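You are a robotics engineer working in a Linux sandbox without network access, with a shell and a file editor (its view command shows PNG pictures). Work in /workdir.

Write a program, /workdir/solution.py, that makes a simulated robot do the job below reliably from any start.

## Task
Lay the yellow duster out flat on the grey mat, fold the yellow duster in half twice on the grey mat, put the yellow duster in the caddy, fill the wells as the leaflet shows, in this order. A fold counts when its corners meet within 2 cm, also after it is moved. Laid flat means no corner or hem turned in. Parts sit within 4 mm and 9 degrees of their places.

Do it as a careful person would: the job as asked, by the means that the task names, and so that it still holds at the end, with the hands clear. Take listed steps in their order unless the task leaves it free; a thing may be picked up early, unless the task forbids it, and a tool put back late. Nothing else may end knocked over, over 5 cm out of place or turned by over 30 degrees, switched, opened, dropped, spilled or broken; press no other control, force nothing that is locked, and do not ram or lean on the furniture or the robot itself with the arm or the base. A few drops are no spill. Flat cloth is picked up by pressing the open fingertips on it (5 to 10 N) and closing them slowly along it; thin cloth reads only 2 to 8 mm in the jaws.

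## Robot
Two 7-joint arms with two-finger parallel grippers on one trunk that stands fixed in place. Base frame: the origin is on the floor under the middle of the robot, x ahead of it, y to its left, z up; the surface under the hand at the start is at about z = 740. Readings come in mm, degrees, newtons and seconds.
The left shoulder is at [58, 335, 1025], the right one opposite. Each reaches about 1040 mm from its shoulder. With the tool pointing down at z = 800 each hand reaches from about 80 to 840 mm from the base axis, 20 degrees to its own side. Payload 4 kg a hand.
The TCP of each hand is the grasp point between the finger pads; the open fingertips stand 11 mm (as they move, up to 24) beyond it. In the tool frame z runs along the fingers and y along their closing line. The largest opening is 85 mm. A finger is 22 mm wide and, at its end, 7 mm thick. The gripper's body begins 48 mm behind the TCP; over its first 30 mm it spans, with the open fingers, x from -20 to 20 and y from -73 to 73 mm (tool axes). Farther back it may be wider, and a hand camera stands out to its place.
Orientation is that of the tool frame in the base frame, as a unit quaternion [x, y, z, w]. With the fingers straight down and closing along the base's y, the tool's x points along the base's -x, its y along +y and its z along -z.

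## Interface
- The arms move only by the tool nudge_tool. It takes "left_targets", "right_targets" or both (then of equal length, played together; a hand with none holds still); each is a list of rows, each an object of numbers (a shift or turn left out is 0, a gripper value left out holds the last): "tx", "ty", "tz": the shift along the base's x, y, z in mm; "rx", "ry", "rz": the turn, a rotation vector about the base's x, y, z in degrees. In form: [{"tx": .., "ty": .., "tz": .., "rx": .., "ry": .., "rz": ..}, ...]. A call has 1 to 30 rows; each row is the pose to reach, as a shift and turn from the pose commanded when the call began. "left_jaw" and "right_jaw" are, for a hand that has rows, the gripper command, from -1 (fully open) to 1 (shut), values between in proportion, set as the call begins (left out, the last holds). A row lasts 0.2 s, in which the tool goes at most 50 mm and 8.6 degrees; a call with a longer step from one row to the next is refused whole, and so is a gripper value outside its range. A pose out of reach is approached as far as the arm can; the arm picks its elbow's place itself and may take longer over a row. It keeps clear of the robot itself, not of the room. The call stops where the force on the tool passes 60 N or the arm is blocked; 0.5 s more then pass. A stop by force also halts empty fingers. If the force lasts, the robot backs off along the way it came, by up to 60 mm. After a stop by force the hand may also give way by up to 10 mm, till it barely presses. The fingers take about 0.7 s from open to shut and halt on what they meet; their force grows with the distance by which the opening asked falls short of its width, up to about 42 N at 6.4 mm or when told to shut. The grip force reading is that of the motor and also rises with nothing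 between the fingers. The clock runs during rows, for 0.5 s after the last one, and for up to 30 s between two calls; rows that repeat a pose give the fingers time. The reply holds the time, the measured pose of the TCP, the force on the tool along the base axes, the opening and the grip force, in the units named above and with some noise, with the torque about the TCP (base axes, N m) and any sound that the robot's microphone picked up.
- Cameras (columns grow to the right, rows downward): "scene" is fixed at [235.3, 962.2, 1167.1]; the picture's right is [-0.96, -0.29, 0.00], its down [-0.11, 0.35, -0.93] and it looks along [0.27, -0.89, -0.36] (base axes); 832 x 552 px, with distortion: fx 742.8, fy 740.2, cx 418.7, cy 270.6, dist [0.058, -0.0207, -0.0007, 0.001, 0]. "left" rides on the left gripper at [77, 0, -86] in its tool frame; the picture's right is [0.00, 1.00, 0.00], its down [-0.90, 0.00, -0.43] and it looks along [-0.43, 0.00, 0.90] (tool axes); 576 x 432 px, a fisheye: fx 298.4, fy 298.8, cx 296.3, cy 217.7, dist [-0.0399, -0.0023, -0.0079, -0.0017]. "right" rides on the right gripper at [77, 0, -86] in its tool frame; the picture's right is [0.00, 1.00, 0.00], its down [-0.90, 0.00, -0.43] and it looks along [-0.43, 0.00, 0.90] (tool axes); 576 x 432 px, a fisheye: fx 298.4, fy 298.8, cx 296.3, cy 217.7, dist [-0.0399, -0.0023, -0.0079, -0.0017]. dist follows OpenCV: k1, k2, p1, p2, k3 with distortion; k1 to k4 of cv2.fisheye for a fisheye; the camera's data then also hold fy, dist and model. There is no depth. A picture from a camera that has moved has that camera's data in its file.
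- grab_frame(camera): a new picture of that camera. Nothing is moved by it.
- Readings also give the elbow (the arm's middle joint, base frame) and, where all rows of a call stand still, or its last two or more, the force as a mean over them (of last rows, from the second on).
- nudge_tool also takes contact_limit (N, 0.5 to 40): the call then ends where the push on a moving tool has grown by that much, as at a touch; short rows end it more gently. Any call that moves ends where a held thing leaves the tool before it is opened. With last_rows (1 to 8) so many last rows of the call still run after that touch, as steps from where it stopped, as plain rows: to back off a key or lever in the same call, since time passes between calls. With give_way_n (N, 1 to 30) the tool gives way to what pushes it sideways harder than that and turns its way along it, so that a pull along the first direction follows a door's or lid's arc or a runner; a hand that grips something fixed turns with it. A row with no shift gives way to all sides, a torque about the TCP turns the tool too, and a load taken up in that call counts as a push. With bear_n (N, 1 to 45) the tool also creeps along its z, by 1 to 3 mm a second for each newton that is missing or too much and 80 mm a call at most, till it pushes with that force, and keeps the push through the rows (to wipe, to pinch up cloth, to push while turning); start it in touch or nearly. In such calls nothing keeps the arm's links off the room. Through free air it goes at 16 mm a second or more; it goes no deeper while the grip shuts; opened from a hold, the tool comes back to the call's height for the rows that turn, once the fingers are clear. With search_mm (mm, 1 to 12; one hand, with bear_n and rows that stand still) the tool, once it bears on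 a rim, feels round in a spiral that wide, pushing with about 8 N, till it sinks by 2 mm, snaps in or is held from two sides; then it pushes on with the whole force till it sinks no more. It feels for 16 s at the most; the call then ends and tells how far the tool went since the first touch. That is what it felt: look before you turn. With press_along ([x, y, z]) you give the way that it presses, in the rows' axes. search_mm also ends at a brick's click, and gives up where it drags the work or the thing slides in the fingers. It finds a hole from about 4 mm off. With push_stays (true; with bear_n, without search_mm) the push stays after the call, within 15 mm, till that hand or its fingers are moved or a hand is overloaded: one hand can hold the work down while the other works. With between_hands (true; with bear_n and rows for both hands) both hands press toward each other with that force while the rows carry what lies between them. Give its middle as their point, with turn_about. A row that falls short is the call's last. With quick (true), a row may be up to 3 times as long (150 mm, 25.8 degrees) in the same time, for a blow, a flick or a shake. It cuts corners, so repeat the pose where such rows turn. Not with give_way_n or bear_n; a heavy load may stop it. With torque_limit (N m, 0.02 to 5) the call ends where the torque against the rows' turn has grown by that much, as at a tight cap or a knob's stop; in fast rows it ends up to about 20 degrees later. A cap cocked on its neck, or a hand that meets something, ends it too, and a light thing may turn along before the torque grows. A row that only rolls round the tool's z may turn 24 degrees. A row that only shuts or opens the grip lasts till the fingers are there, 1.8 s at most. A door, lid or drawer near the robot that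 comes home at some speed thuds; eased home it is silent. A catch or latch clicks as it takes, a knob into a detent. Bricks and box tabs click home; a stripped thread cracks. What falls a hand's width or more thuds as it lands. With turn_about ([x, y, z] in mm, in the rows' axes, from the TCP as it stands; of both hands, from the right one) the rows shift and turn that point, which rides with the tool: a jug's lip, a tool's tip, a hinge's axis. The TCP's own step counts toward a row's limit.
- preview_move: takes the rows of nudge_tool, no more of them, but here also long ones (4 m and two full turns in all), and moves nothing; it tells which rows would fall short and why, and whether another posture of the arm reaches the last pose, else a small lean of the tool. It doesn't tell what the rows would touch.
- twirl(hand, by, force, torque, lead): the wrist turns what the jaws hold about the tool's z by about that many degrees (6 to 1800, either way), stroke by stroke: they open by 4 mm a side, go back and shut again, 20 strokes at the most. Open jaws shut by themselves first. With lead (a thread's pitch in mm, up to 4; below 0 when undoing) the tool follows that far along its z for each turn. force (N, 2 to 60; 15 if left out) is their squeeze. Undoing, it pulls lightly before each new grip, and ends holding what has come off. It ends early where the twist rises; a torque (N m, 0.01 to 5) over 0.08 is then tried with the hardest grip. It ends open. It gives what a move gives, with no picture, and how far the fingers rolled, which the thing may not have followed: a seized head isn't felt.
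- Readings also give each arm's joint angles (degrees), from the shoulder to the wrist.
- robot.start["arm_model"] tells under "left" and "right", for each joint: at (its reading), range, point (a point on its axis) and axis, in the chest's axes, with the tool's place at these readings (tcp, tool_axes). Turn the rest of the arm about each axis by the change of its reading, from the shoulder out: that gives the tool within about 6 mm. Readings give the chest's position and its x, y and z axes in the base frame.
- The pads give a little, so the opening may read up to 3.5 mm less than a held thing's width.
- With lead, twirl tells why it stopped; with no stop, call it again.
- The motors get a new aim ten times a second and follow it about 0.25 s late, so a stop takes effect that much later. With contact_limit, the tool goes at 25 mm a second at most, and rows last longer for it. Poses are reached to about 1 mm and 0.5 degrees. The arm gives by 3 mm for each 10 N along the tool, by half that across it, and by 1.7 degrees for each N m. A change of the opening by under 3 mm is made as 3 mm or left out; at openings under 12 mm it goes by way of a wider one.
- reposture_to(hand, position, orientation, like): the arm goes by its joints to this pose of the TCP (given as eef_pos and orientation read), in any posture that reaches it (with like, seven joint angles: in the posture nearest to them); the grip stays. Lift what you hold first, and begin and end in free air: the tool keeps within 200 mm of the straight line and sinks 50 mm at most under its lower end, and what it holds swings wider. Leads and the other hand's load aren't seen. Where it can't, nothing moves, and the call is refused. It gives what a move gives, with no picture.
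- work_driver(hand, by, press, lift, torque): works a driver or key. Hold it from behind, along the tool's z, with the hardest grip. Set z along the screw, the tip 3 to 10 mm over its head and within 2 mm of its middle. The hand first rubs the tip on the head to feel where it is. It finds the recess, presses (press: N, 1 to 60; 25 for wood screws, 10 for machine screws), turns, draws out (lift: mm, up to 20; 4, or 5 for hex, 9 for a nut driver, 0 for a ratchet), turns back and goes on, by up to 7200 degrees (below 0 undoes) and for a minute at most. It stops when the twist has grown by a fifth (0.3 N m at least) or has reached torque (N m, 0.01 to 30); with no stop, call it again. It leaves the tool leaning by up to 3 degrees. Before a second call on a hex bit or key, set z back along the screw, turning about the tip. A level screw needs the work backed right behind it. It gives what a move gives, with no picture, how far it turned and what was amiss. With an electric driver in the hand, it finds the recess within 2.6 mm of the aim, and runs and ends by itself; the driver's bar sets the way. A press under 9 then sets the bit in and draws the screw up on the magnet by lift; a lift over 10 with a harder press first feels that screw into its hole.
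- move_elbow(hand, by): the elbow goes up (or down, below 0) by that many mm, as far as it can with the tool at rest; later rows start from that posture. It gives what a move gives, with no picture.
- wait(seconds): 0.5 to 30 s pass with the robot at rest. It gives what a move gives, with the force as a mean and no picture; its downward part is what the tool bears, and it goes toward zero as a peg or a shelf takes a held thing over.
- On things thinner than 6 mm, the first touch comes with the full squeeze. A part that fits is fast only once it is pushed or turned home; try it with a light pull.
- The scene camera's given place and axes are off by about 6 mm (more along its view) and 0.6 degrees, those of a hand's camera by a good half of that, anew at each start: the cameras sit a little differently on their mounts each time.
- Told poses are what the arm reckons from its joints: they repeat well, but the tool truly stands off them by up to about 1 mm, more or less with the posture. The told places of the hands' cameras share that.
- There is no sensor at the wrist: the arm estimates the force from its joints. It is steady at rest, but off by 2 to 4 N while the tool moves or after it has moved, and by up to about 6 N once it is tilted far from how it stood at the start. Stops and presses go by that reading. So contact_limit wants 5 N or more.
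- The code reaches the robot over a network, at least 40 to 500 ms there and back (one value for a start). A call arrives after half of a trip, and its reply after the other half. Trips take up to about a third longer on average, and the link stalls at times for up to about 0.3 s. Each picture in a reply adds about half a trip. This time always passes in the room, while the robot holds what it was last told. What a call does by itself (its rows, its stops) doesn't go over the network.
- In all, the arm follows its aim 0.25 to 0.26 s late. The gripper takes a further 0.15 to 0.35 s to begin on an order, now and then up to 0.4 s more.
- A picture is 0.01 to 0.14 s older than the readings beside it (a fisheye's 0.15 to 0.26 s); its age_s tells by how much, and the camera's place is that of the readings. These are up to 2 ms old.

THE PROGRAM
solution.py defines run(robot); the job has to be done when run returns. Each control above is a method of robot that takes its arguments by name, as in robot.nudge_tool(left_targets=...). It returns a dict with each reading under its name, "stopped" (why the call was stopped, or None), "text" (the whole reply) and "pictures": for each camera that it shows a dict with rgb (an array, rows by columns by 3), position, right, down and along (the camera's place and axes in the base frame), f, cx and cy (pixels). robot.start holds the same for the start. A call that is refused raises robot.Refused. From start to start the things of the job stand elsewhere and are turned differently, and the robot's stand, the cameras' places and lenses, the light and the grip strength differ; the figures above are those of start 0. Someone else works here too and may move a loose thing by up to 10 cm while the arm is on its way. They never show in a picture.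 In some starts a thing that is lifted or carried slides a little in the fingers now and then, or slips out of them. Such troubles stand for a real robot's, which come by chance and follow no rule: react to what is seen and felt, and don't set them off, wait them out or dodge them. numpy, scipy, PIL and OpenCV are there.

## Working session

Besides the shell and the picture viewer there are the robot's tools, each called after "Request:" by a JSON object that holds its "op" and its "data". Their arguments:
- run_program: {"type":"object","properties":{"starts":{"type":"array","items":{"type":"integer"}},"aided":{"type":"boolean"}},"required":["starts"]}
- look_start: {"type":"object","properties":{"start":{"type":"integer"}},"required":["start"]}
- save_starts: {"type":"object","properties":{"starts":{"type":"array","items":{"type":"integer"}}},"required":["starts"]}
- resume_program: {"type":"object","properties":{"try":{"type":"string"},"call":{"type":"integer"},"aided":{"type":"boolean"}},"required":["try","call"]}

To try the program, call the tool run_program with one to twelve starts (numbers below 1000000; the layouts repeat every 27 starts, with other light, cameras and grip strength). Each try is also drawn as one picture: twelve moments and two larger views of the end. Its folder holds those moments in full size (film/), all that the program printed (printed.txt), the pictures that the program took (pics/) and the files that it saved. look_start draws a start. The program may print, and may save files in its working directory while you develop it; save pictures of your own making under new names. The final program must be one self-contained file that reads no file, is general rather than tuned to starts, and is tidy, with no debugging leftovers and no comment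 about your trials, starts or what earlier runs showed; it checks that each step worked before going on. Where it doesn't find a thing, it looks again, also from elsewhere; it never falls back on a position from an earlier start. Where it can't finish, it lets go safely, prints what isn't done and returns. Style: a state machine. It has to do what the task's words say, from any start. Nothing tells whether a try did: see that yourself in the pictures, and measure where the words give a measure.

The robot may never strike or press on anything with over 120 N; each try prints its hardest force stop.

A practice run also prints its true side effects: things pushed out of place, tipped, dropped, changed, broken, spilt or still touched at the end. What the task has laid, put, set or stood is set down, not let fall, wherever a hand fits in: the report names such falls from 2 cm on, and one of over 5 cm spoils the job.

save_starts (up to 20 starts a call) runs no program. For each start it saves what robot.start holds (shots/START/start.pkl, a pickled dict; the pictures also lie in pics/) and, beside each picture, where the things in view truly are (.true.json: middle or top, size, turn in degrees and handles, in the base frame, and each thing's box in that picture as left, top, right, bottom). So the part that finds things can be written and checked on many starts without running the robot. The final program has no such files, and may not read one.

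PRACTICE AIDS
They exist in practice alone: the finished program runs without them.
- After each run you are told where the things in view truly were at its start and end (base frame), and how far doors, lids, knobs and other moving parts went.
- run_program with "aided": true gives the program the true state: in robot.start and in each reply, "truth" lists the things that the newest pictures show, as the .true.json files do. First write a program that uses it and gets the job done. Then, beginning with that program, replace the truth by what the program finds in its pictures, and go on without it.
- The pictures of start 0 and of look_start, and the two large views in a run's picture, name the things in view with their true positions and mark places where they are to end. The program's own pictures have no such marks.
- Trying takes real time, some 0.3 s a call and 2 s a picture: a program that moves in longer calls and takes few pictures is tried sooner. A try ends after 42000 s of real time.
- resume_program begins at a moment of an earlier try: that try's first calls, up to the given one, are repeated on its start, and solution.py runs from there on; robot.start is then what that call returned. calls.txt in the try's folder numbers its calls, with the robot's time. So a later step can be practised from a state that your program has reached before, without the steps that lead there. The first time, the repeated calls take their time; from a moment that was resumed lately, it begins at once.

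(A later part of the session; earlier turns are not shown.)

```bash
cd /workdir && cat src/f_caddy.py src/g_bottles.py src/i_plan.py
```

```text
# ---------------------------------------------------------------- seeing the caddy and the leaflet

CADDY_Z, CADDY_DEPTH = TABLE_Z + 30, 24.0
CADDY_HALF, BAY_X, BAY_HALF = (155.0, 103.0), -49.0, (100.0, 97.0)
WELL_ROWS, WELL_PITCH, WELL_PLAY = (127.8, 76.0), 47.75, 2.0
LEAFLET_HALF, LEAFLET_SLOPE = 210.0, np.array([193.0, 0.0, 265.0])


def line(start, end, step):
    """Points along a line, and its direction at each."""
    start, end = np.array(start, float), np.array(end, float)
    count = int(norm(end - start) / step) + 1
    return np.c_[start + (end - start) * ((np.arange(count) + 0.5) / count)[:, None], np.tile(unit(end - start), (count, 1))]


def rectangle(x, half, step, z=0.0):
    corners = [[x + half[0] * i, half[1] * j, z] for i, j in ((1, 1), (-1, 1), (-1, -1), (1, -1))]
    return np.concatenate([line(corners[k - 1], corners[k], step) for k in range(4)])


def well_place(kind):
    """The middle of the well's mouth in the caddy's frame. The wells are filled from the left, back row first."""
    row, column = divmod(KINDS.index(kind), 4)
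    return np.array([WELL_ROWS[row], (1.5 - column) * WELL_PITCH, 0.0])


def fit_frame(views, z, lines, patches, guesses):
    """Fit a level frame at the height z, given guesses of its x, y and yaw. Returns it with its score.

    In that frame there are edges along the lines, and each patch of points has, or has not, a colour.
    """
    def score(guesses, width):
        cos, sin = np.cos(np.radians(guesses[:, 2:])), np.sin(np.radians(guesses[:, 2:]))

        def turned(v):
            return np.stack(np.broadcast_arrays(cos * v[:, 0] - sin * v[:, 1], sin * v[:, 0] + cos * v[:, 1], v[:, 2]), -1)

        origins = np.c_[guesses[:, :2], np.full(len(guesses), z)][:, None]
        total = pooled([view.edge(origins + turned(lines[:, :3]), turned(lines[:, 3:]), width) for view in views])
        for points, colour, wanted in patches:
            findings = [view.colour(colour, origins + turned(points)) for view in views]
            total = total * np.sqrt(pooled([(value if wanted else 1 - value, clear) for value, clear in findings]))
        return total

    spread = np.array([1, 1, 0.4])
    best, value = climb(score, distinct(guesses, score(guesses, 5), 12, 15 * spread), spread, scales=(10, 7, 5, 3, 2, 1, 0.6, 0.3))
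    return Frame([*best[:2], z], best[2]), value


def guesses_round(frame, reach, swing, count):
    return np.r_[frame.origin[:2], frame.yaw] + CHANCE.uniform(-1, 1, (count, 3)) * [reach, reach, swing]


def fit_caddy(views, guesses, empty=KINDS):
    """The frame at the middle of the caddy's top, with x toward the wells."""
    ways = np.array([toward(angle) for angle in range(18, 360, 36)])
    rims = [np.c_[well_place(kind) + ways * (kind.radius + WELL_PLAY), np.cross(UP, ways)] for kind in empty]
    lines = np.concatenate([rectangle(0, CADDY_HALF, 20), rectangle(BAY_X, BAY_HALF, 30), *rims])
    plate = np.array([[x, y * WELL_PITCH, 0] for x in (58, 100, 147) for y in range(-2, 3)])
    around = rectangle(0, np.add(CADDY_HALF, 15), 60, TABLE_Z - CADDY_Z)[:, :3]
    return fit_frame(views, CADDY_Z, lines, [(plate, "wood", True), (around, "wood", False)], guesses)


def leaflet_edges(step):
    right, left = np.outer([-1, 1], [0, LEAFLET_HALF, 0])
    return np.concatenate([line(right, left, step), line(left, left + LEAFLET_SLOPE, step), line(right, right + LEAFLET_SLOPE, step)])


def fit_leaflet(views, guesses):
    """The frame at the middle of the leaflet's lower edge, with x the way that it leans."""
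    foot = line([0, -LEAFLET_HALF, 0], [0, LEAFLET_HALF, 0], 25)[:, :3]
    face = np.concatenate([foot + LEAFLET_SLOPE * share for share in (0.03, 0.2)])
    around = np.concatenate([foot - [10, 0, 0], [[x, y * (LEAFLET_HALF + 12), 0] for x in (-10, 0, 10) for y in (-1, 1)]])
    return fit_frame(views, TABLE_Z, leaflet_edges(20), [(face, "table", False), (around, "table", True)], guesses)
# ---------------------------------------------------------------- seeing the bottles

BOARD_Z = TABLE_Z + 6
BOTTLE_SPREAD = np.array([1, 1, 0.6, 0.04, 0.04, 0.04])


def bottle_score(kind, views, guesses, width):
    """How well the views show such a bottle at each guess.

    Its marks have a height, a radius and an arc: 0 at the outline's side, 1 facing the camera, -1 facing away.
    """
    outline = [(h, kind.radius, 0) for h in np.linspace(3, kind.shoulder - 3, 6)]
    outline += [(h, CAP_RADIUS, 0) for h in (kind.neck + 4, kind.rim - 2)]
    outline += [(h, r, arc) for h, r, arcs in ((0, kind.radius, (0.3, 0.6, 0.9)), (kind.rim, CAP_RADIUS, (-0.4, -0.8)),
                                               (kind.neck, CAP_RADIUS, (0.5, 0.85)), (kind.shoulder, kind.radius, (-0.25,))) for arc in arcs]
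    body = list(itertools.product((5, 14, 24, kind.shoulder - 6), [kind.radius], (0.45, 0.8)))
    cap = [(kind.rim - 2, 5, 0), (kind.rim - 2, 6, 0.7)]
    heights, radii, arcs = np.repeat(outline + body + cap, 2, 0).T
    sides = np.resize([1, -1], len(arcs))
    first_body, first_cap = 2 * len(outline), 2 * len(outline + body)
    middles, axes = guesses[:, None, :3], guesses[:, None, 3:]
    spine = middles + axes * (heights - MIDDLE)[:, None]
    edges, bodies, caps = [], [], []
    for view in views:
        across = np.cross(axes, view.place - middles)
        grazing = np.arcsin(np.minimum(radii / np.maximum(norm(across), 1), 0.9))
        from_below = ((view.place - spine) * axes).sum(-1) < 0
        facing = np.sign(arcs) * np.where(from_below & np.isin(heights, (0, kind.rim)), -1, 1)
        angles = (grazing + np.abs(arcs) * (facing * np.pi / 2 - grazing))[..., None]
        across, front = unit(across) * sides[:, None], np.cross(unit(across), axes)
        points = spine + radii[:, None] * (np.cos(angles) * across + np.sin(angles) * front)
        ways = np.where(arcs[:, None] == 0, axes, np.cos(angles) * front - np.sin(angles) * across)
        edges.append(view.edge(points[:, :first_body], ways[:, :first_body], width))
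        bodies.append(view.colour(kind.colour, points[:, first_body:first_cap]))
        caps.append(view.colour(kind.cap, points[:, first_cap:]))
    return pooled(edges) * np.sqrt(pooled(bodies) * (0.1 + 0.9 * pooled(caps)))


def at_rest(kind, guesses):
    """The guesses, changed so that they stand, lean or lie on the table or on something flat on it."""
    tilt = np.degrees(np.arccos(unit(guesses[:, 3:])[:, 2]))
    tilt = np.radians(np.where(tilt < 20, 0, np.where(tilt > 85, 90, tilt)))
    axes = unit(level(guesses[:, 3:])) * np.sin(tilt)[:, None] + UP * np.cos(tilt)[:, None]
    above = MIDDLE * np.cos(tilt) + kind.radius * np.sin(tilt)
    return np.c_[guesses[:, :2], np.clip(guesses[:, 2], TABLE_Z + above, BOARD_Z + above), axes]


def fit_bottle(kind, views, seeds, others=()):
    """The best bottle of the kind with its middle near one of the seeds, and not inside the others."""
    balls = np.concatenate([other.balls() for other in others] + [np.zeros((1, 4))])

    def score(guesses, width):
        free = (norm(guesses[:, None, :3] - balls[:, :3]) > balls[:, 3] + kind.radius - 6).all(1)
        leaning = np.abs(guesses[:, 5] - 0.5) < 0.49
        return bottle_score(kind, views, guesses, width) * free * (1 - 0.06 * leaning)

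    rise = ramp(seeds[:, 2:], TABLE_Z + kind.radius + 4, TABLE_Z + MIDDLE + 4) ** 2
    guesses = at_rest(kind, np.c_[seeds, unit(level(CHANCE.normal(size=seeds.shape))) * np.sqrt(1 - rise ** 2) + UP * rise])
    guesses = distinct(guesses, score(guesses, 2.5), 20, 10 * BOTTLE_SPREAD)
    return Bottle(kind, *climb(score, guesses, BOTTLE_SPREAD, lambda guesses: at_rest(kind, guesses), (5, 4, 4, 3, 2, 2, 1, 1, 0.5, 0.3)))


def refit_bottle(bottle, views, others=(), reach=8):
    """Search again round a bottle."""
    seeds = bottle.middle + CHANCE.normal(size=(1500, 3)) * [reach, reach, 4]
    return fit_bottle(bottle.kind, views, seeds, others)


def find_bottle(kind, views, frame, xs, ys, others=()):
    """Search a part of the table for the bottle, most of all where its colour is."""
    places = np.stack([grid(frame, np.arange(*xs, 5.0), np.arange(*ys, 5.0), TABLE_Z + z - frame.origin[2]) for z in (13, 21, 29, 35)], 2)
    likeness = pooled([view.colour(kind.colour, places[..., None, :]) for view in views])
    weights = np.maximum(cv2.blur(likeness, (3, 3)) - 0.7 * cv2.blur(likeness, (13, 13)), 0).ravel() ** 3 + 1e-9
    seeds = CHANCE.choice(places.reshape(-1, 3), 3000, p=weights / weights.sum())
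    first = fit_bottle(kind, views, seeds + CHANCE.normal(size=seeds.shape) * 2, others)
    return max(first, refit_bottle(first, views, others), key=lambda bottle: bottle.score)


def fit_held(bottle, view, tool):
    """The bottle as the hand's camera sees it; it may have slid or turned between the pads."""
    def settle(guesses):
        return np.c_[guesses[:, :3], unit(guesses[:, 3:] - np.outer(guesses[:, 3:] @ tool[:, 1], tool[:, 1]))]

    def score(guesses, width):
        return bottle_score(bottle.kind, [view], guesses, width) * ramp(np.abs((guesses[:, :3] - bottle.middle) @ tool[:, 1]), 4, 1.5)

    return Bottle(bottle.kind, *climb(score, np.tile(bottle.guess, (8, 1)), BOTTLE_SPREAD * 0.7, settle, (4, 4, 3, 2, 2, 1, 1, 0.5, 0.3), 80))
# ---------------------------------------------------------------- planning how to move a bottle

FINGER_GAP, CARRY_Z = 3.5, TABLE_Z + 170
WRIST_BOXES = np.array([[[-58, -28, -125], [-28, 28, -73]], [[18, -26, -122], [104, 26, -72]],
                        [[-44, -44, -300], [44, 44, -88]], [[30, -50, -172], [84, 50, -120]]])
ROLLS = np.arange(-180, 180, 15)


@dataclass(frozen=True)
class Grasp:
    """The fingertips' height along a bottle, the fingers' angle to its axis, and whether the camera faces its foot."""
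    kind: Kind
    height: float
    angle: float
    sees_foot: bool

    @property
    def opening(self):
        return 2 * (self.kind.radius + FINGER_GAP)

    def poses(self, bottle, rolls):
        """Places and tools, the hand being rolled round the bottle from straight above it."""
        axis, (cos, sin, _) = bottle.axis, toward(self.angle)
        down = unit(axis * axis[2] - UP + [1e-6, 0, 0])
        inward = np.outer(np.cos(np.radians(rolls)), down) + np.outer(np.sin(np.radians(rolls)), np.cross(axis, down))
        x, z = (axis * sin + inward * cos) * (-1 if self.sees_foot else 1), inward * sin - axis * cos
        beyond = np.clip(self.kind.radius - 2.5 - 11 * abs(cos), 0, 10 * sin)
        return bottle.at(self.height) + inward * beyond - z * tip_length(2 * self.kind.radius), np.stack([x, np.cross(z, x), z], -1)

    def pose(self, bottle, roll):
        places, tools = self.poses(bottle, [roll])
        return places[0], tools[0]

    def cost(self):
        """Low for a long line of contact near the bottle's middle."""
        bottle, heights = Bottle.standing(self.kind, 0 * UP), np.arange(0.5, self.kind.shoulder)
        place, tool = self.pose(bottle, 0)
        x, _, z = ((bottle.at(heights) - place) @ tool).T
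        held = heights[(np.abs(x) < 11) & (z < tip_length(2 * self.kind.radius))]
        if len(held) < 7:
            return np.inf
        return 0.6 * max(16 - len(held), 0) + 0.08 * abs(held.mean() - MIDDLE) + 5 * (self.angle < 70 and not self.sees_foot)


class Planner:
    """Chooses grasps and places that the arm reaches and that keep the hand clear of everything else."""

    def __init__(self, arm, mat, caddy, leaflet, bottles):
        self.arm, self.mat, self.caddy, self.leaflet = arm, mat, caddy, leaflet
        rims = [caddy.world(rectangle(0, CADDY_HALF, 7, z)[:, :3]) for z in (0, -15)] + [leaflet.world(leaflet_edges(12)[:, :3])]
        self.balls = np.concatenate([np.pad(np.concatenate(rims), ((0, 0), (0, 1)))] + [bottle.balls() for bottle in bottles])

    def ground(self, points):
        """The height of what lies under the points."""
        def on(frame, half):
            return (np.abs(frame.local(points)[..., :2]) < half).all(-1)

        x, y, _ = np.moveaxis(self.leaflet.local(points), -1, 0)
        slope = np.clip(x / LEAFLET_SLOPE[0], 0, 1) * LEAFLET_SLOPE[2] * (np.abs(y) < LEAFLET_HALF)
        return np.select([on(self.caddy, CADDY_HALF), on(self.mat, MAT_HALF)], [CADDY_Z + 2, MAT_Z], TABLE_Z + slope)

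    def clearance(self, places, tools, opening):
        """For each pose the least gap between the hand and anything else. The fingertips may come nearer to the ground."""
        boxes = np.concatenate([finger_boxes(opening), WRIST_BOXES])
        corners = np.array([corner for box in boxes for corner in itertools.product(*box.T)])
        points = places[:, None] + corners @ tools.transpose(0, 2, 1)
        gaps = (points[..., 2] - self.ground(points) + 2.5 * (corners[:, 2] > 0)).min(1)
        balls = self.balls[norm(self.balls[:, :3] - places.mean(0)) < 220]
        for k in np.flatnonzero(gaps > -10):
            beyond = np.abs(((balls[:, :3] - places[k]) @ tools[k])[:, None] - boxes.mean(1)) - np.ptp(boxes, axis=1) / 2
            gaps[k] = np.min(norm(np.maximum(beyond, 0)) + np.minimum(beyond.max(-1), 0) - balls[:, 3:], initial=gaps[k])
        return gaps

    def reach_cost(self, place, tool):
        poses = (place, tool), (np.r_[place[:2], CARRY_Z], tool)
        slack = min(min(self.arm.slack(pose), (norm(level(self.arm.reach(pose))) - 200) / 4) for pose in poses)
        return np.inf if slack < 2 else 0.2 * max(20 - slack, 0)

    def best_roll(self, grasp, bottle):
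        """The least cost of having the bottle so in the hand at its place, and the roll for it."""
        places, tools = grasp.poses(bottle, ROLLS)
        gaps = self.clearance(places, tools, grasp.opening)
        costs = 2 * np.maximum(4 - gaps, 0) + 0.5 * np.maximum(2 - gaps, 0) ** 2 + 0.1 * np.maximum(12 - gaps, 0)
        costs += 12 * np.abs(tools[:, 2, 1]) + 6 * (1 + tools[:, 2, 2])
        best = np.inf, 0
        for k in np.argsort(costs):
            if costs[k] < min(best[0], 60):
                best = min(best, (costs[k] + self.reach_cost(places[k], tools[k]), ROLLS[k]))
        return best

    def waiting_places(self, kind):
        """Free places on the mat, standing or lying, from which the bottle is easy to take, each with its cost."""
        for x, y in itertools.product((-110, -30, 50), (90, 0)):
            spot = self.mat.at(x, y)
            back = level(self.arm.shoulder - spot)
            if 500 < norm(back) < 690 and norm(level(self.balls[:, :3] - spot)).min() > 70:
                yield Bottle.standing(kind, spot), 8
                yield from ((Bottle(kind, np.r_[spot + UP * kind.radius, toward(heading(back) + swing)]), 14) for swing in (0, -40, 40))

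    def best_goal(self, grasp, goals, budget=np.inf):
        """Of places with their costs the cheapest for the grasp: its whole cost, the place and the roll there."""
        best = budget, None, 0
        for goal, detour in goals:
            if detour < best[0]:
                cost, roll = self.best_roll(grasp, goal)
                best = min(best, (detour + cost, goal, roll), key=lambda choice: choice[0])
        return best

    def plan(self, bottle, well, failed):
        """The best way toward the well: a grasp, its roll here, the bottle's next place and the roll there."""
        kind, budget, best = bottle.kind, np.inf, None
        goals = [(well, 0), *self.waiting_places(kind)]
        grasps = [Grasp(kind, height, angle, sees_foot) for height in (12, 20, 30, 33, 36, 40)
                  for angle in (0, 15, 30, 40, 48, 60, 75, 90, 105, 120) for sees_foot in (True, False) if angle or sees_foot]
        for grasp in sorted(grasps, key=Grasp.cost):
            cost = grasp.cost() + 8 * sum(other.kind == kind and other.angle == grasp.angle for other in failed)
            here, roll = self.best_roll(grasp, bottle) if cost < budget else (np.inf, 0)
            if cost + here < budget:
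                there, goal, next_roll = self.best_goal(grasp, goals, budget - cost - here)
                if goal:
                    budget, best = cost + here + there, (grasp, roll, goal, next_roll)
        self.cost = budget
        if best is None:
            raise Setback(f"there is no way to take the {kind.name}")
        return best
```

```bash
cd /workdir && cat src/j_fill.py dev/log.py dev/bot.py dev/starts.py dev/var.py build.py bl.sh tr2.sh
```

```text
# ---------------------------------------------------------------- filling the wells

SEEN = 0.2
SQUEEZE = 6.5
SINK = {"bear_n": 6, "press_along": [0, 0, -1]}


def carried(bottle, pose, new_pose):
    """The bottle in the hand after that has gone from one pose to another."""
    spin = new_pose[1] @ pose[1].T
    return Bottle(bottle.kind, np.r_[new_pose[0] + spin @ (bottle.middle - pose[0]), spin @ bottle.axis])


def raised(pose, by):
    return pose[0] + UP * by, pose[1]


class BottleSteps:
    """The states that bring the bottles into their wells. The left hand does all of it."""

    def see(self, target, yaw, distance, lean=(0.0, 0.0, 0.0)):
        self.rig.fly({LEFT: self.rig.viewpoint(LEFT, target, yaw, distance, lean)}, {LEFT: 85}, CARRY_Z)
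        return Evidence(self.rig.look(LEFT))

    def see_caddy(self):
        """Find the caddy left of the mat, from more places if need be."""
        views, guess = [], self.caddy or Frame(self.mat.at(0, 320), self.mat.yaw)
        for yaw, distance in ((110, 330), (250, 330), (180, 420)):
            views.append(self.see(guess.origin, yaw, distance))
            caddy, score = fit_caddy(views, guesses_round(guess, 140, 30, 4000), self.unfilled())
            if score > 0.27:
                self.caddy = caddy
                return views
        raise Setback("the caddy was not found")

    def see_wells(self):
        """Look at the wells from close above, to place the caddy exactly and to know which bottles sit in them."""
        for _ in range(2):
            view = self.see(self.caddy.at(100, 0), 90, 210)
            caddy, score = fit_caddy([view], guesses_round(self.caddy, 6, 3, 200), self.unfilled())
            self.note("wells", round(score, 2), self.caddy.local(caddy.at(100, 0)).round(1))
            if score > 0.27:
                self.caddy = caddy
                return view
            self.see_caddy()
        raise Setback("the wells were not found")

    def unfilled(self):
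        return [kind for kind in KINDS if kind not in self.filled]

    def in_well(self, kind):
        return Bottle.standing(kind, self.caddy.world(well_place(kind) - UP * CADDY_DEPTH))

    def others(self, kind):
        return [self.in_well(other) if other in self.filled else self.bottles[other]
                for other in KINDS if other != kind and (other in self.filled or other in self.bottles)]

    def find_bottles(self):
        """Find the bottles that are still out: left of the caddy, else anywhere round it and on the mat."""
        views, caddy = self.see_caddy(), self.caddy
        self.bottles = {}
        beside = [(-90, 205, 90, 15), (110, 205, 90, 15), (110, 205, 270, -15), (-90, 205, 270, -15)]
        around = [(-90, 400, 270, 0), (110, 400, 270, 0), (90, 0, 200, 0), (-90, 0, 130, 0), (-90, -250, 90, 0), (110, -250, 90, 0)]
        for spots, ys in ((beside, (90, 440)), (around, (-560, 620))):
            views += [self.see(caddy.at(x, y, -10), yaw, 300, lean * caddy.ey) for x, y, yaw, lean in spots]
            for kind in self.unfilled()[::-1]:
                if kind not in self.bottles:
                    bottle = find_bottle(kind, views, caddy, (-260, 340), ys, self.others(kind))
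                    self.note(kind.name, round(bottle.score, 2), bottle.guess.round(2))
                    if bottle.score > SEEN:
                        self.bottles[kind] = bottle
            if len(self.bottles) == len(self.unfilled()):
                break
        self.leaflet = fit_leaflet(views, guesses_round(Frame(caddy.at(240, 0), caddy.yaw), 130, 25, 3000))[0]
        self.see_wells()
        return self.fetch

    def planner(self, kind):
        return Planner(self.rig.arms[LEFT], self.mat, self.caddy, self.leaflet, self.others(kind))

    def fetch(self):
        """Look at the next bottle again from close by, and pick it up."""
        kind = self.unfilled()[0]
        if kind not in self.bottles:
            raise Setback(f"the {kind.name} was not found")
        bottle, well, planner = self.bottles[kind], self.in_well(kind), self.planner(kind)
        self.grasp, roll, self.goal, self.roll = planner.plan(bottle, well, self.failed)
        self.note(self.grasp.kind.name, self.grasp.height, self.grasp.angle, self.grasp.sees_foot, roll, self.goal.guess.round(1), self.roll, round(planner.cost))
        tool = self.grasp.pose(bottle, roll)[1]
        yaw, lean = yaw_and_lean(tool)
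        views = [self.see(bottle.middle, yaw, distance, lean / 3 + side * level(tool[:, 1])) for side, distance in ((25, 250), (-5, 220))]
        seen = refit_bottle(bottle, views, self.others(kind))
        self.note("seen", round(seen.score, 2), (seen.guess - bottle.guess).round(2))
        if seen.score < 0.65 * bottle.score:
            return self.find_bottles
        self.bottles[kind] = seen
        if seen.gap(bottle) > 8:
            return self.fetch
        self.pick(seen, self.grasp.pose(seen, roll))
        return self.insert if self.goal is well else self.set_aside

    def pick(self, bottle, pose):
        """Come down gently with the fingers on both sides of the bottle, grip it and lift it."""
        rig, width = self.rig, 2 * bottle.kind.radius
        way = unit(UP - pose[1][:, 1] * pose[1][2, 1])
        above = pose[0] + way * (bottle.balls()[:, 2].max() + 44 - pose[0][2]), pose[1]
        rig.fly({LEFT: (np.r_[above[0][:2], TRAVEL_Z], pose[1])}, {LEFT: self.grasp.opening})
        rig.go({LEFT: above}, step=20)
        self.peek()
        self.lower(pose, 4, 4)
        if rig.miss(LEFT, pose) > 7:
            raise Setback(f"the hand met something on its way to the {bottle.kind.name}")
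        rig.hold([LEFT], {LEFT: width - SQUEEZE}, rows=2)
        place, tool = rig.pose(LEFT)
        centred = np.r_[bottle.middle - tool[:, 1] * ((bottle.middle - place) @ tool[:, 1]), unit(bottle.axis - tool[:, 1] * (bottle.axis @ tool[:, 1]))]
        self.held = Bottle(bottle.kind, centred), (place, tool)
        self.check_hold()
        self.note("grip", rig.opening(LEFT), rig.squeeze(LEFT))
        rig.go({LEFT: [(place + way * 12, tool), (np.r_[place[:2], CARRY_Z], tool)]}, step=15)
        self.check_hold()

    def lower(self, pose, step, near):
        """Move gently until the hand is near the pose or really bears on something."""
        for _ in range(3):
            before = self.rig.pose(LEFT)[0]
            self.rig.move({LEFT: pose}, step=step, contact_limit=7)
            if self.rig.miss(LEFT, pose) < near or self.rig.force(LEFT)[2] > 6 or norm(self.rig.pose(LEFT)[0] - before) < 1:
                return

    def holds(self):
        return self.held is not None and abs(self.rig.opening(LEFT) - 2 * self.held[0].kind.radius + 0.8) < 3

    def check_hold(self):
        if not self.holds():
            raise Setback(f"the hand does not hold the {self.held[0].kind.name}")

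    def in_hand(self):
        return carried(*self.held, self.rig.pose(LEFT))

    def carry_over(self, foot_z):
        """Bring the bottle over its goal, and see how it lies in the fingers. Returns the pose that puts it at the goal."""
        rig, goal = self.rig, self.goal
        pose = self.grasp.pose(goal, self.roll)
        rig.fly({LEFT: raised(pose, foot_z - goal.at(0)[2])}, height=CARRY_Z)
        self.check_hold()
        view, bottle = Evidence(rig.look(LEFT)), self.in_hand()
        self.note("inhand", rig.robot.n, bottle.kind.name, bottle.guess.round(4).tolist())
        self.seen = bottle, view
        tool = turn(np.degrees(np.cross(carried(*self.held, pose).axis, goal.axis))) @ pose[1]
        return pose[0] + goal.at(0) - carried(*self.held, (pose[0], tool)).at(0), tool

    def let_go(self):
        rig = self.rig
        rig.hold([LEFT], {LEFT: self.grasp.opening}, rows=2)
        self.held = None
        place, tool = rig.pose(LEFT)
        rig.go({LEFT: [(place + UP * 40, tool), (np.r_[place[:2], TRAVEL_Z], tool)]}, step=15)

    def set_aside(self):
        """Put the bottle down on the mat, to take it with a better grasp."""
        rig, kind = self.rig, self.goal.kind
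        pose = self.carry_over(self.goal.at(0)[2] + 25)
        rig.go({LEFT: raised(pose, 8)}, step=6)
        self.lower(raised(pose, -4), 1.2, 2)
        self.note("down", (self.in_hand().at(0) - self.goal.at(0)).round(1), rig.force(LEFT))
        self.bottles[kind] = Bottle(kind, self.goal.guess, SEEN)
        self.let_go()
        return self.fetch

    def insert(self):
        """Lower the bottle into its well, feeling for it if it comes down on the rim."""
        rig, kind = self.rig, self.goal.kind
        pose = self.carry_over(CADDY_Z + 12)
        rig.go({LEFT: raised(pose, CADDY_DEPTH + 7)}, step=5)
        self.lower(raised(pose, -4), 1.5, 8)
        self.note("sunk", (self.in_hand().at(0) - self.goal.at(0)).round(1), rig.force(LEFT))
        if self.in_hand().at(0)[2] > CADDY_Z - 6:
            rig.hold([LEFT], rows=5, search_mm=7, **SINK)
            self.note("searched", (self.in_hand().at(0) - self.goal.at(0)).round(1))
        if self.in_hand().at(0)[2] > CADDY_Z - CADDY_DEPTH / 2:
            raise Setback(f"the {kind.name} did not go into its well")
        self.let_go()
        self.filled.append(kind)
        return self.check_wells

    def check_wells(self):
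        view = self.see_wells()
        return self.fetch if self.unfilled() else None

    def recover(self):
        """Get the hand clear, put down what it still holds, and look for everything anew."""
        rig = self.rig
        self.failed += [self.grasp] if self.grasp else []
        place, tool = rig.pose(LEFT)
        rig.move({LEFT: (np.r_[place[:2], max(place[2], CARRY_Z)], tool)}, step=12)
        if self.holds():
            planner = self.planner(self.grasp.kind)
            _, self.goal, self.roll = planner.best_goal(self.grasp, planner.waiting_places(self.grasp.kind))
            return self.set_aside
        self.held = None
        return self.find_bottles
# dev logging
import pickle, functools, os
LOG=open('log.txt','w'); TRUTH={}; VIEWS=[]
def log(*a): print(*a,file=LOG,flush=True)
def note(r):
    for t in r.get('truth') or []: TRUTH[t['name']+('_top' if 'top' in t else '')]=t
class Spy:
    def __init__(s,robot): s.r=robot; s.start=robot.start; s.Refused=robot.Refused; s.n=0; note(robot.start)
    def __getattr__(s,name):
        def f(**k):
            r=getattr(s.r,name)(**k); s.n+=1; note(r)
            if name=='grab_frame': log(s.n,'look',k['camera'],rel())
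            elif name!='preview_move':
                hs=[h for h in HANDS if h+'_targets' in k or k.get('hand')==h]
                log(s.n,name[:5],'t%.0f'%r['time'],*['%s p%s F%s w%.1f g%.0f q%s'%(h[0],np.round(r[h+'_eef_pos']).astype(int).tolist(),np.round(r[h+'_wrist_force']).astype(int).tolist(),r[h+'_width'],r[h+'_grip_force'],np.round(r[h+'_joint angles']).astype(int).tolist()) for h in hs],r['stopped'] or '',r.get('sound') or '')
            return r
        return f
BOT={}
def rel():
    if JOB and JOB.caddy:
        out=[]
        for k,t in TRUTH.items():
            if ('paint' in k or 'glue' in k or k=='caddy') and 'shirt' not in k:
                now=[*t['centre'],t['tilt'],t['yaw'] if k=='caddy' else 0]
                if k not in BOT or np.abs(np.subtract(now,BOT[k])).max()>1: BOT[k]=now; out.append('%s%s'%(k[:3],[int(x) for x in now]))
        if JOB.bottles or JOB.filled: return ' '.join(out)
    if 'yellow duster' not in TRUTH or 'grey mat' not in TRUTH: return ''
    t=TRUTH['grey mat']; m=JOB.mat if JOB and JOB.mat else Frame([*t['centre'][:2],744],wrap(t['yaw']+90)); d=TRUTH['yellow duster']
    return '%s top %d open %.2f'%(np.round(m.local(d['own_corners'])).astype(int).tolist(),d['top_z']-744,d['lies_open'])
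JOB=None
log(os.getcwd()); np.set_printoptions(suppress=True,linewidth=200)
Job.note=lambda self,*a: log('#>',*a)
Job.peek=lambda self: self.rig.robot.grab_frame(camera='left')
def traced(f):
    @functools.wraps(f)
    def g(self,*a,**k):
        log('##',f.__name__,self.rig.robot.n,rel())
        pickle.dump(dict(state=f.__name__,cameras={h:(c.mount,c.gains) for h,c in self.rig.cameras.items()},mat=self.mat and (self.mat.origin,self.mat.yaw)),open('state.pkl','wb'))
        try: return f(self,*a,**k)
        except Setback as e: log('!!',f.__name__,e); raise
    return g
for name in 'survey find_duster clear_corners lay_flat check_flat stretch fold_once check_strip fold_twice check_packet stow check_stowed find_bottles fetch set_aside insert check_wells finish recover'.split():
    if hasattr(Job,name): setattr(Job,name,traced(getattr(Job,name)))
_view=Rig.view
def view(self,hand,picture):
    p=dict(picture); p['rgb']=cv2.imencode('.png',p['rgb'])[1]
    pickle.dump(dict(hand=hand,picture=p,pose=self.pose(hand),opening=self.opening(hand),truth=dict(TRUTH),mount=self.cameras[hand].mount,gains=self.cameras[hand].gains),open('view%03d%s.pkl'%(self.robot.n,hand[0]),'wb'))
    return _view(self,hand,picture)
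Rig.view=view
def run(robot):
    global JOB
    JOB=Job(Spy(robot)); JOB.run(); log('## end',JOB.rig.robot.n,rel())
Job.find_duster=lambda self: self.find_bottles
STARTS=[271, 285, 277, 273, 282, 287, 294, 293, 276, 279, 272, 275]
START=int(os.getcwd().split('start')[-1]) if 'start' in os.getcwd() else 0
K={s:k for k,s in enumerate(STARTS)}.get(START,0)
SEQ=K%3; HEM_LEAN=(18,11)[K//3%2]; STOW=K//6%2
log('## var',SEQ,HEM_LEAN,STOW)
_stow=Job.stow
def stow(self):
    t=TRUTH['caddy']; c=Frame([*t['centre'][:2],746],wrap(t['yaw']+45,0)%90-45); self.bay=Frame(c.at(-49,0),c.yaw); log('#> bay',self.mat.local(self.bay.origin).round(),round(c.yaw-self.mat.yaw))
    return _stow(self)
Job.stow=stow
"""python build.py [devfile ...]  -> solution.py (src/[a-y]_*.py, then dev files)"""
import glob,sys
parts=[open(f).read().strip('\n') for f in sorted(glob.glob('/workdir/src/[a-y]_*.py'))]
open('/workdir/lib.py','w').write('\n\n\n'.join(parts)+'\n')
parts+=[open(f).read().strip('\n') for f in sys.argv[1:]]
open('/workdir/solution.py','w').write('\n\n\n'.join(parts)+'\n')
#!/bin/bash
# bl.sh RUN START : bottle trace
sed -n '/^## find_bottles/,$p' runs/$1_start$2/log.txt | grep -E '^(#>|!!|##)|look left [a-z]|stopped|force|block' | grep -v '^## \(fetch\|insert\|check_wells\|set_aside\) [0-9]* *$' | sed 's/  */ /g' | cut -c1-${3:-220}
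#!/bin/bash
# tr2.sh RUN FROM : corner trace, with the widest gap between corners
python - "$@" <<'P'
import sys,glob,re,numpy as np
run,frm=sys.argv[1:3]; to=sys.argv[3] if len(sys.argv)>3 else 'XXX'
for d in sorted(glob.glob(f'runs/{run}_start*'),key=lambda d:int(d.split('start')[1])):
    L=open(d+'/log.txt').read().split('\n'); print('==',d.split('start')[1],*[l[7:] for l in L if l.startswith('## var')]); on=False; last=None; w=''
    for l in L:
        on=on or l.startswith('## '+frm)
        if on and l.startswith('## '+to): break
        if not on: continue
        ws=re.findall(r' w(\d+\.\d) g',l)
        if ws: w='/'.join(ws)
        if l.startswith(('#>','!!')): print('  ',l[:110])
        m=re.search(r'(\[\[.*\]\]) top (\d+)',l)
        if m:
            c=np.array(eval(m[1])); 
            if l.startswith('##') and not l.startswith('## end'): print('  ',l.split()[1],l.split()[2])
            if last is None or abs(c-last).max()>2:
                D=np.linalg.norm(c[:,None]-c,axis=2); mean=c.mean(0)
                if D.max()>200: print('    %s-%s  gaps %d %d'%((c[0]-c[3])[:2].tolist(),(c[1]-c[2])[:2].tolist(),D[0,3],D[1,2]),'w'+w)
                else: print('    at',mean.round().astype(int).tolist(),*[','.join(map(str,r)) for r in (c-mean).round().astype(int)],'| max %d top %s w%s'%(D.max(),m[2],w))
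                last=c
P
```

View /workdir/start0/pics/000_scene.png

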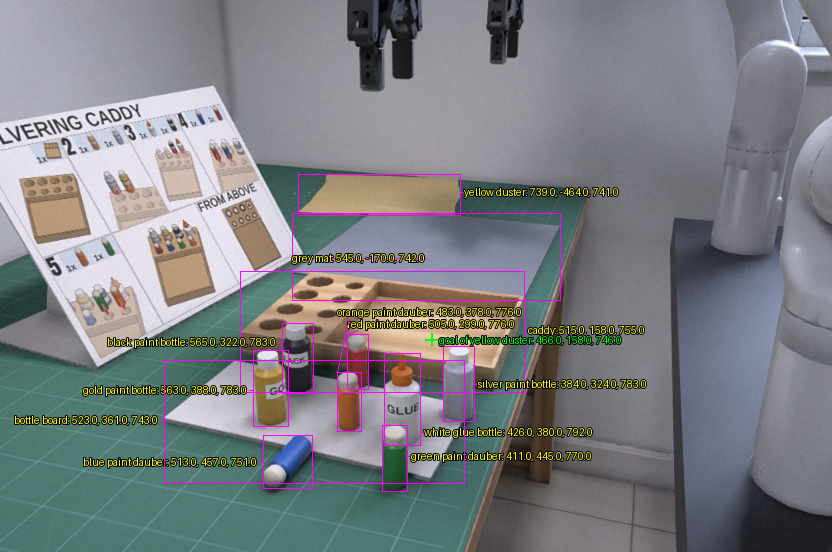

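```bash
cd /workdir && ls runs/087_start325 | head -20; ls runs | tail -12; for s in 325 335; do echo == $s; ./bl.sh 087 $s 170 | grep -vE "inhand|wells|^## (find_b|recover)" | head -70; done
```

```text
calls.txt
film
film.png
log.txt
pics
printed.txt
solution.py
state.pkl
view000l.pkl
view000r.pkl
view003r.pkl
view005r.pkl
view008l.pkl
view010l.pkl
view013l.pkl
view015l.pkl
view017l.pkl
view019l.pkl
view021l.pkl
view023l.pkl
086_start299
086_start305
087_start325
087_start327
087_start328
087_start332
087_start335
087_start336
087_start338
087_start343
087_start348
087_start350
== 325
#> orange dauber 0.3 [387.29 561.16 774. 0. 0. 1. ]
#> green dauber 0.31 [270.64 598.45 751.49 -1. 0.07 0. ]
#> blue dauber 0.44 [397.1 503.16 774. 0. 0. 1. ]
#> red dauber 0.38 [367.48 446.03 765.77 -0.07 -0.79 0.61]
#> glue 0.35 [544.42 484.31 774. 0. 0. 1. ]
#> black paint 0.35 [462.01 584.89 774. 0. 0. 1. ]
#> gold paint 0.33 [550.43 547.75 774. 0. 0. 1. ]
#> silver paint 0.32 [368.15 628.05 755.56 0.04 1. 0. ]
#> silver paint 40 48 True 0 [559. 391.3 774. 0. 0. 1. ] 120 7
#> seen 0.38 [ 0.15 -0.26 3.47 0.01 -0. 0. ]
#> grip 29.2 33.6
## insert 33 sil[368, 637, 895, 90, 0]
35 look left sil[556, 395, 817, 1, 0]
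37 nudge t112 l p[565, 380, 803] F[0, 1, 1] w29.2 g34 q[17, 66, 8, 60, 27, 89, 39] stopped in row 25 (left hand): the force on the tool changed by as much as was asked; t
#> sunk [-0.1 -0.7 0.6] [-0.3 1. 0.9]
#> gold paint 36 0 True -135 [558.5 344.8 774. 0. 0. 1. ] -90 1
#> seen 0.29 [-1. -0.76 0. 0. 0. 0. ]
#> grip 29.6 35.9
## insert 51 gol[549, 548, 888, 1, 0]
53 look left gol[557, 346, 818, 1, 0]
#> sunk [-0.2 -0.1 -0.1] [-2. -1.3 6. ]
#> black paint 36 0 True -180 [558.6 296.8 774. 0. 0. 1. ] -90 1
#> seen 0.32 [-1.22 -0.5 0. 0. 0. 0. ]
#> grip 29.2 33.5
## insert 70 bla[461, 585, 887, 1, 0]
72 look left bla[558, 298, 818, 1, 0]
74 nudge t187 l p[558, 296, 806] F[-1, 0, 0] w29.2 g34 q[19, 43, 24, 95, -22, 47, -76] stopped in row 24 (left hand): the force on the tool changed by as much as was aske
#> sunk [-0.1 -0.6 0.1] [-1.1 -0.3 0.3]
#> glue 36 0 True -180 [558.7 249.2 774. 0. 0. 1. ] -75 1
#> seen 0.36 [-1.25 0.11 0. 0. 0. 0. ]
#> grip 32.8 26.3
## insert 88 whi[542, 485, 897, 0, 0]
90 look left whi[558, 250, 828, 0, 0]
92 nudge t227 l p[559, 249, 806] F[1, 1, -1] w32.8 g26 q[26, 44, 27, 94, -25, 48, -93] stopped in row 24 (left hand): the force on the tool changed by as much as was aske
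#> sunk [ 0.2 -0.3 0.1] [ 0.6 1. -1.2]
#> red dauber 33 30 True 0 [506.6 392.3 774. 0. 0. 1. ] -45 7
#> seen 0.42 [-0.02 -0.81 1.78 -0.02 -0.02 -0.02]
#> grip 21.6 33.5
## insert 106 red[367, 445, 882, 54, 0]
108 look left red[507, 391, 809, 2, 0]
110 nudge t267 l p[497, 402, 804] F[1, -2, 0] w21.6 g33 q[-20, 37, 12, 121, -72, 38, -41] stopped in row 23 (left hand): the force on the tool changed by as much as was a
#> sunk [-0.4 0.7 3.3] [ 1.3 -2. 0.1]
#> blue dauber 30 0 True -135 [506.6 345.1 774. 0. 0. 1. ] -150 1
#> seen 0.4 [-0.28 -1.32 0. 0. 0. 0. ]
#> grip 21.6 33.6
## insert 125 blu[396, 503, 886, 1, 0]
127 look left blu[505, 346, 811, 1, 0]
129 nudge t306 l p[507, 345, 800] F[0, -2, 3] w21.6 g34 q[7, 38, 14, 106, -14, 38, -14] stopped in row 24 (left hand): the force on the tool changed by as much as was ask
#> sunk [-0. -0.4 0.2] [ 0.1 -1.5 2.7]
#> green dauber 33 30 True 0 [506.8 296.9 774. 0. 0. 1. ] 45 11
#> seen 0.37 [-0.06 0.39 1.08 -0. -0.01 0. ]
#> grip 21.6 33.8
## insert 143 gre[269, 599, 896, 90, 0]
!! insert reposture_to was refused: it found no way there; nothing moved
!! set_aside reposture_to was refused: it found no way there; nothing moved
157 look left gre[497, 76, 799, 7, 0]
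159 nudge t366 l p[511, 83, 799] F[0, -1, 1] w21.6 g34 q[15, 58, -1, 68, -21, 77, -37] stopped in row 10 (left hand): the force on the tool changed by as much as was aske
160 nudge t367 l p[511, 84, 799] F[-1, 0, 1] w21.6 g34 q[16, 58, -1, 68, -21, 77, -37] stopped in row 5 (left hand): the force on the tool changed by as much as was asked
#> down [-0.1 0. 1.8] [-0.6 -0.5 1.2]
## fetch 162 gre[494, 75, 774, 0, 0]
#> green dauber 30 0 True -180 [506.8 296.9 774. 0. 0. 1. ] -30 1
#> seen 0.37 [-6.98 -3.79 1.69 0. 0. 0. ]
#> green dauber 30 0 True -180 [506.8 296.9 774. 0. 0. 1. ] -30 1
#> seen 0.36 [-0.06 -0.07 0.07 0. 0. 0. ]
#> grip 21.6 32.8
## insert 176 gre[494, 75, 885, 1, 0]
178 look left gre[506, 298, 810, 0, 0]
180 nudge t404 l p[507, 298, 802] F[2, 0, 0] w21.6 g32 q[30, 42, 40, 106, -37, 45, -120] stopped in row 23 (left hand): the force on the tool changed by as much as was as
#> sunk [0.4 0.6 1.4] [1.9 0.3 0.1]
#> orange dauber 30 0 True -180 [507.5 249.2 774. 0. 0. 1. ] -135 1
== 335
#> orange dauber 0.4 [579.93 337.29 769.28 -0.01 -0.57 0.82]
#> green dauber 0.37 [520.66 339.17 768.49 -0.08 -0.64 0.76]
#> blue dauber 0.39 [628.69 442.19 774. 0. 0. 1. ]
#> red dauber 0.4 [423.85 444.81 769.71 0. 0. 1. ]
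#> glue 0.44 [646.32 539.21 758.6 0.13 0.99 0. ]
#> black paint 0.43 [715.94 367.26 774. 0. 0. 1. ]
#> gold paint 0.38 [691. 475.32 774. 0. 0. 1. ]
#> silver paint 0.28 [408.28 394.75 755.67 -1. 0.09 0. ]
#> silver paint 40 75 False 0 [478.8 -17.8 772. 0. 0. 1. ] 0 18
#> seen 0.35 [ 0.86 -0.24 -0.64 -0. -0.02 0. ]
#> grip 29.2 21.5
## set_aside 34 sil[399, 396, 897, 90, 0]
!! set_aside reposture_to was refused: it found no way there; nothing moved
!! set_aside reposture_to was refused: it found no way there; nothing moved
!! set_aside reposture_to was refused: it found no way there; nothing moved
48 look left sil[479, -18, 808, 1, 0]
50 nudge t136 l p[465, -18, 788] F[4, 1, 4] w29.2 g22 q[54, 73, -24, 116, -64, -99, 4] stopped in row 11 (left hand): the force on the tool changed by as much as was aske
#> down [-0.2 -0.3 -0.6] [1.6 1.5 9.1]
## fetch 53 sil[478, -18, 781, 0, 0]
#> silver paint 36 0 True -180 [708.9 291.4 774. 0. 0. 1. ] -180 1
#> seen 0.2 [-0.73 -0.44 1.05 0. 0. 0. ]
#> grip 29.2 24.5
## insert 63 sil[479, -18, 887, 0, 0]
65 look left sil[709, 291, 818, 1, 0]
67 nudge t170 l p[710, 292, 807] F[-1, 0, 2] w29.2 g24 q[-16, 73, -66, 52, -118, -83, 150] stopped in row 23 (left hand): the force on the tool changed by as much as was 
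#> sunk [-0.4 0.5 1.2] [-1.3 0.2 2.1]
#> gold paint 36 0 True -180 [708.4 243.9 774. 0. 0. 1. ] -75 1
#> seen 0.29 [-1.15 0.77 0. 0. 0. 0. ]
#> grip 29.6 23.9
## insert 85 gol[690, 476, 885, 0, 0]
87 look left gol[708, 244, 818, 1, 0]
89 nudge t223 l p[708, 244, 806] F[-1, -1, 4] w29.6 g24 q[21, 63, 36, 53, -33, 73, -96] stopped in row 24 (left hand): the force on the tool changed by as much as was ask
#> sunk [-0.3 0.4 -0.1] [-1.4 -1.3 3.8]
#> black paint 36 0 True -135 [708.4 196.4 774. 0. 0. 1. ] -75 1
#> seen 0.41 [-0.1 -0.77 -0.14 0. 0. 0. ]
#> grip 29.6 23.8
## insert 103 bla[716, 368, 888, 1, 0]
105 look left bla[708, 197, 818, 1, 0]
#> sunk [ 0.6 -0.5 -0.1] [-2.7 -1. 6.5]
#> glue 40 75 False 0 [708.5 148.6 774. 0. 0. 1. ] 45 7
#> seen 0.48 [ 0.07 -0.53 -1.6 -0.01 0. 0. ]
#> grip 32.8 15.0
## insert 121 whi[649, 558, 897, 90, 0]
123 look left whi[708, 149, 828, 0, 0]
#> sunk [-0.6 -0.2 -0.2] [0.9 2. 6. ]
#> red dauber 30 0 True -180 [657. 291.9 774. 0. 0. 1. ] -180 1
#> seen 0.43 [-1.12 -0.12 0.1 0. 0. 0. ]
#> grip 21.6 24.0
## insert 140 red[423, 444, 884, 0, 0]
142 look left red[657, 292, 810, 1, 0]
144 nudge t344 l p[657, 292, 802] F[-1, 0, 2] w21.6 g25 q[16, 54, 27, 71, -25, 61, 13] stopped in row 23 (left hand): the force on the tool changed by as much as was aske
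#> sunk [0.3 0.4 1.9] [-1.4 0.2 1.8]
#> blue dauber 30 0 True -180 [656.9 244. 774. 0. 0. 1. ] -150 1
#> seen 0.34 [-0.77 -0.37 0. 0. 0. 0. ]
#> grip 21.6 24.4
## insert 158 blu[628, 442, 886, 1, 0]
160 look left blu[657, 244, 811, 1, 0]
162 nudge t379 l p[657, 244, 801] F[-2, 0, 3] w21.6 g24 q[24, 56, 32, 70, -30, 62, -19] stopped in row 23 (left hand): the force on the tool changed by as much as was ask
#> sunk [-0.5 -0.1 -0. ] [-1.6 0. 2.8]
#> green dauber 36 40 True 0 [657.3 196.3 774. 0. 0. 1. ] 15 7
#> seen 0.36 [ 0.23 -0.44 1.76 -0.02 -0.03 -0.02]
#> grip 21.6 25.0
## insert 176 gre[521, 338, 879, 41, 0]
179 look left gre[658, 197, 809, 1, 0]
181 nudge t422 l p[642, 192, 804] F[1, 0, 4] w21.6 g24 q[55, 52, 45, 110, 57, -6, 74] stopped in row 23 (left hand): the force on the tool changed by as much as was asked
#> sunk [-0.5 -0.3 2.8] [ 1.1 -0.1 4.1]
#> orange dauber 36 30 True 0 [656.9 148.6 774. 0. 0. 1. ] 45 7
#> seen 0.41 [ 0.93 -0.3 -0.15 0. -0.04 -0.03]
#> grip 21.6 23.6
## insert 195 ora[581, 337, 880, 37, 0]
```

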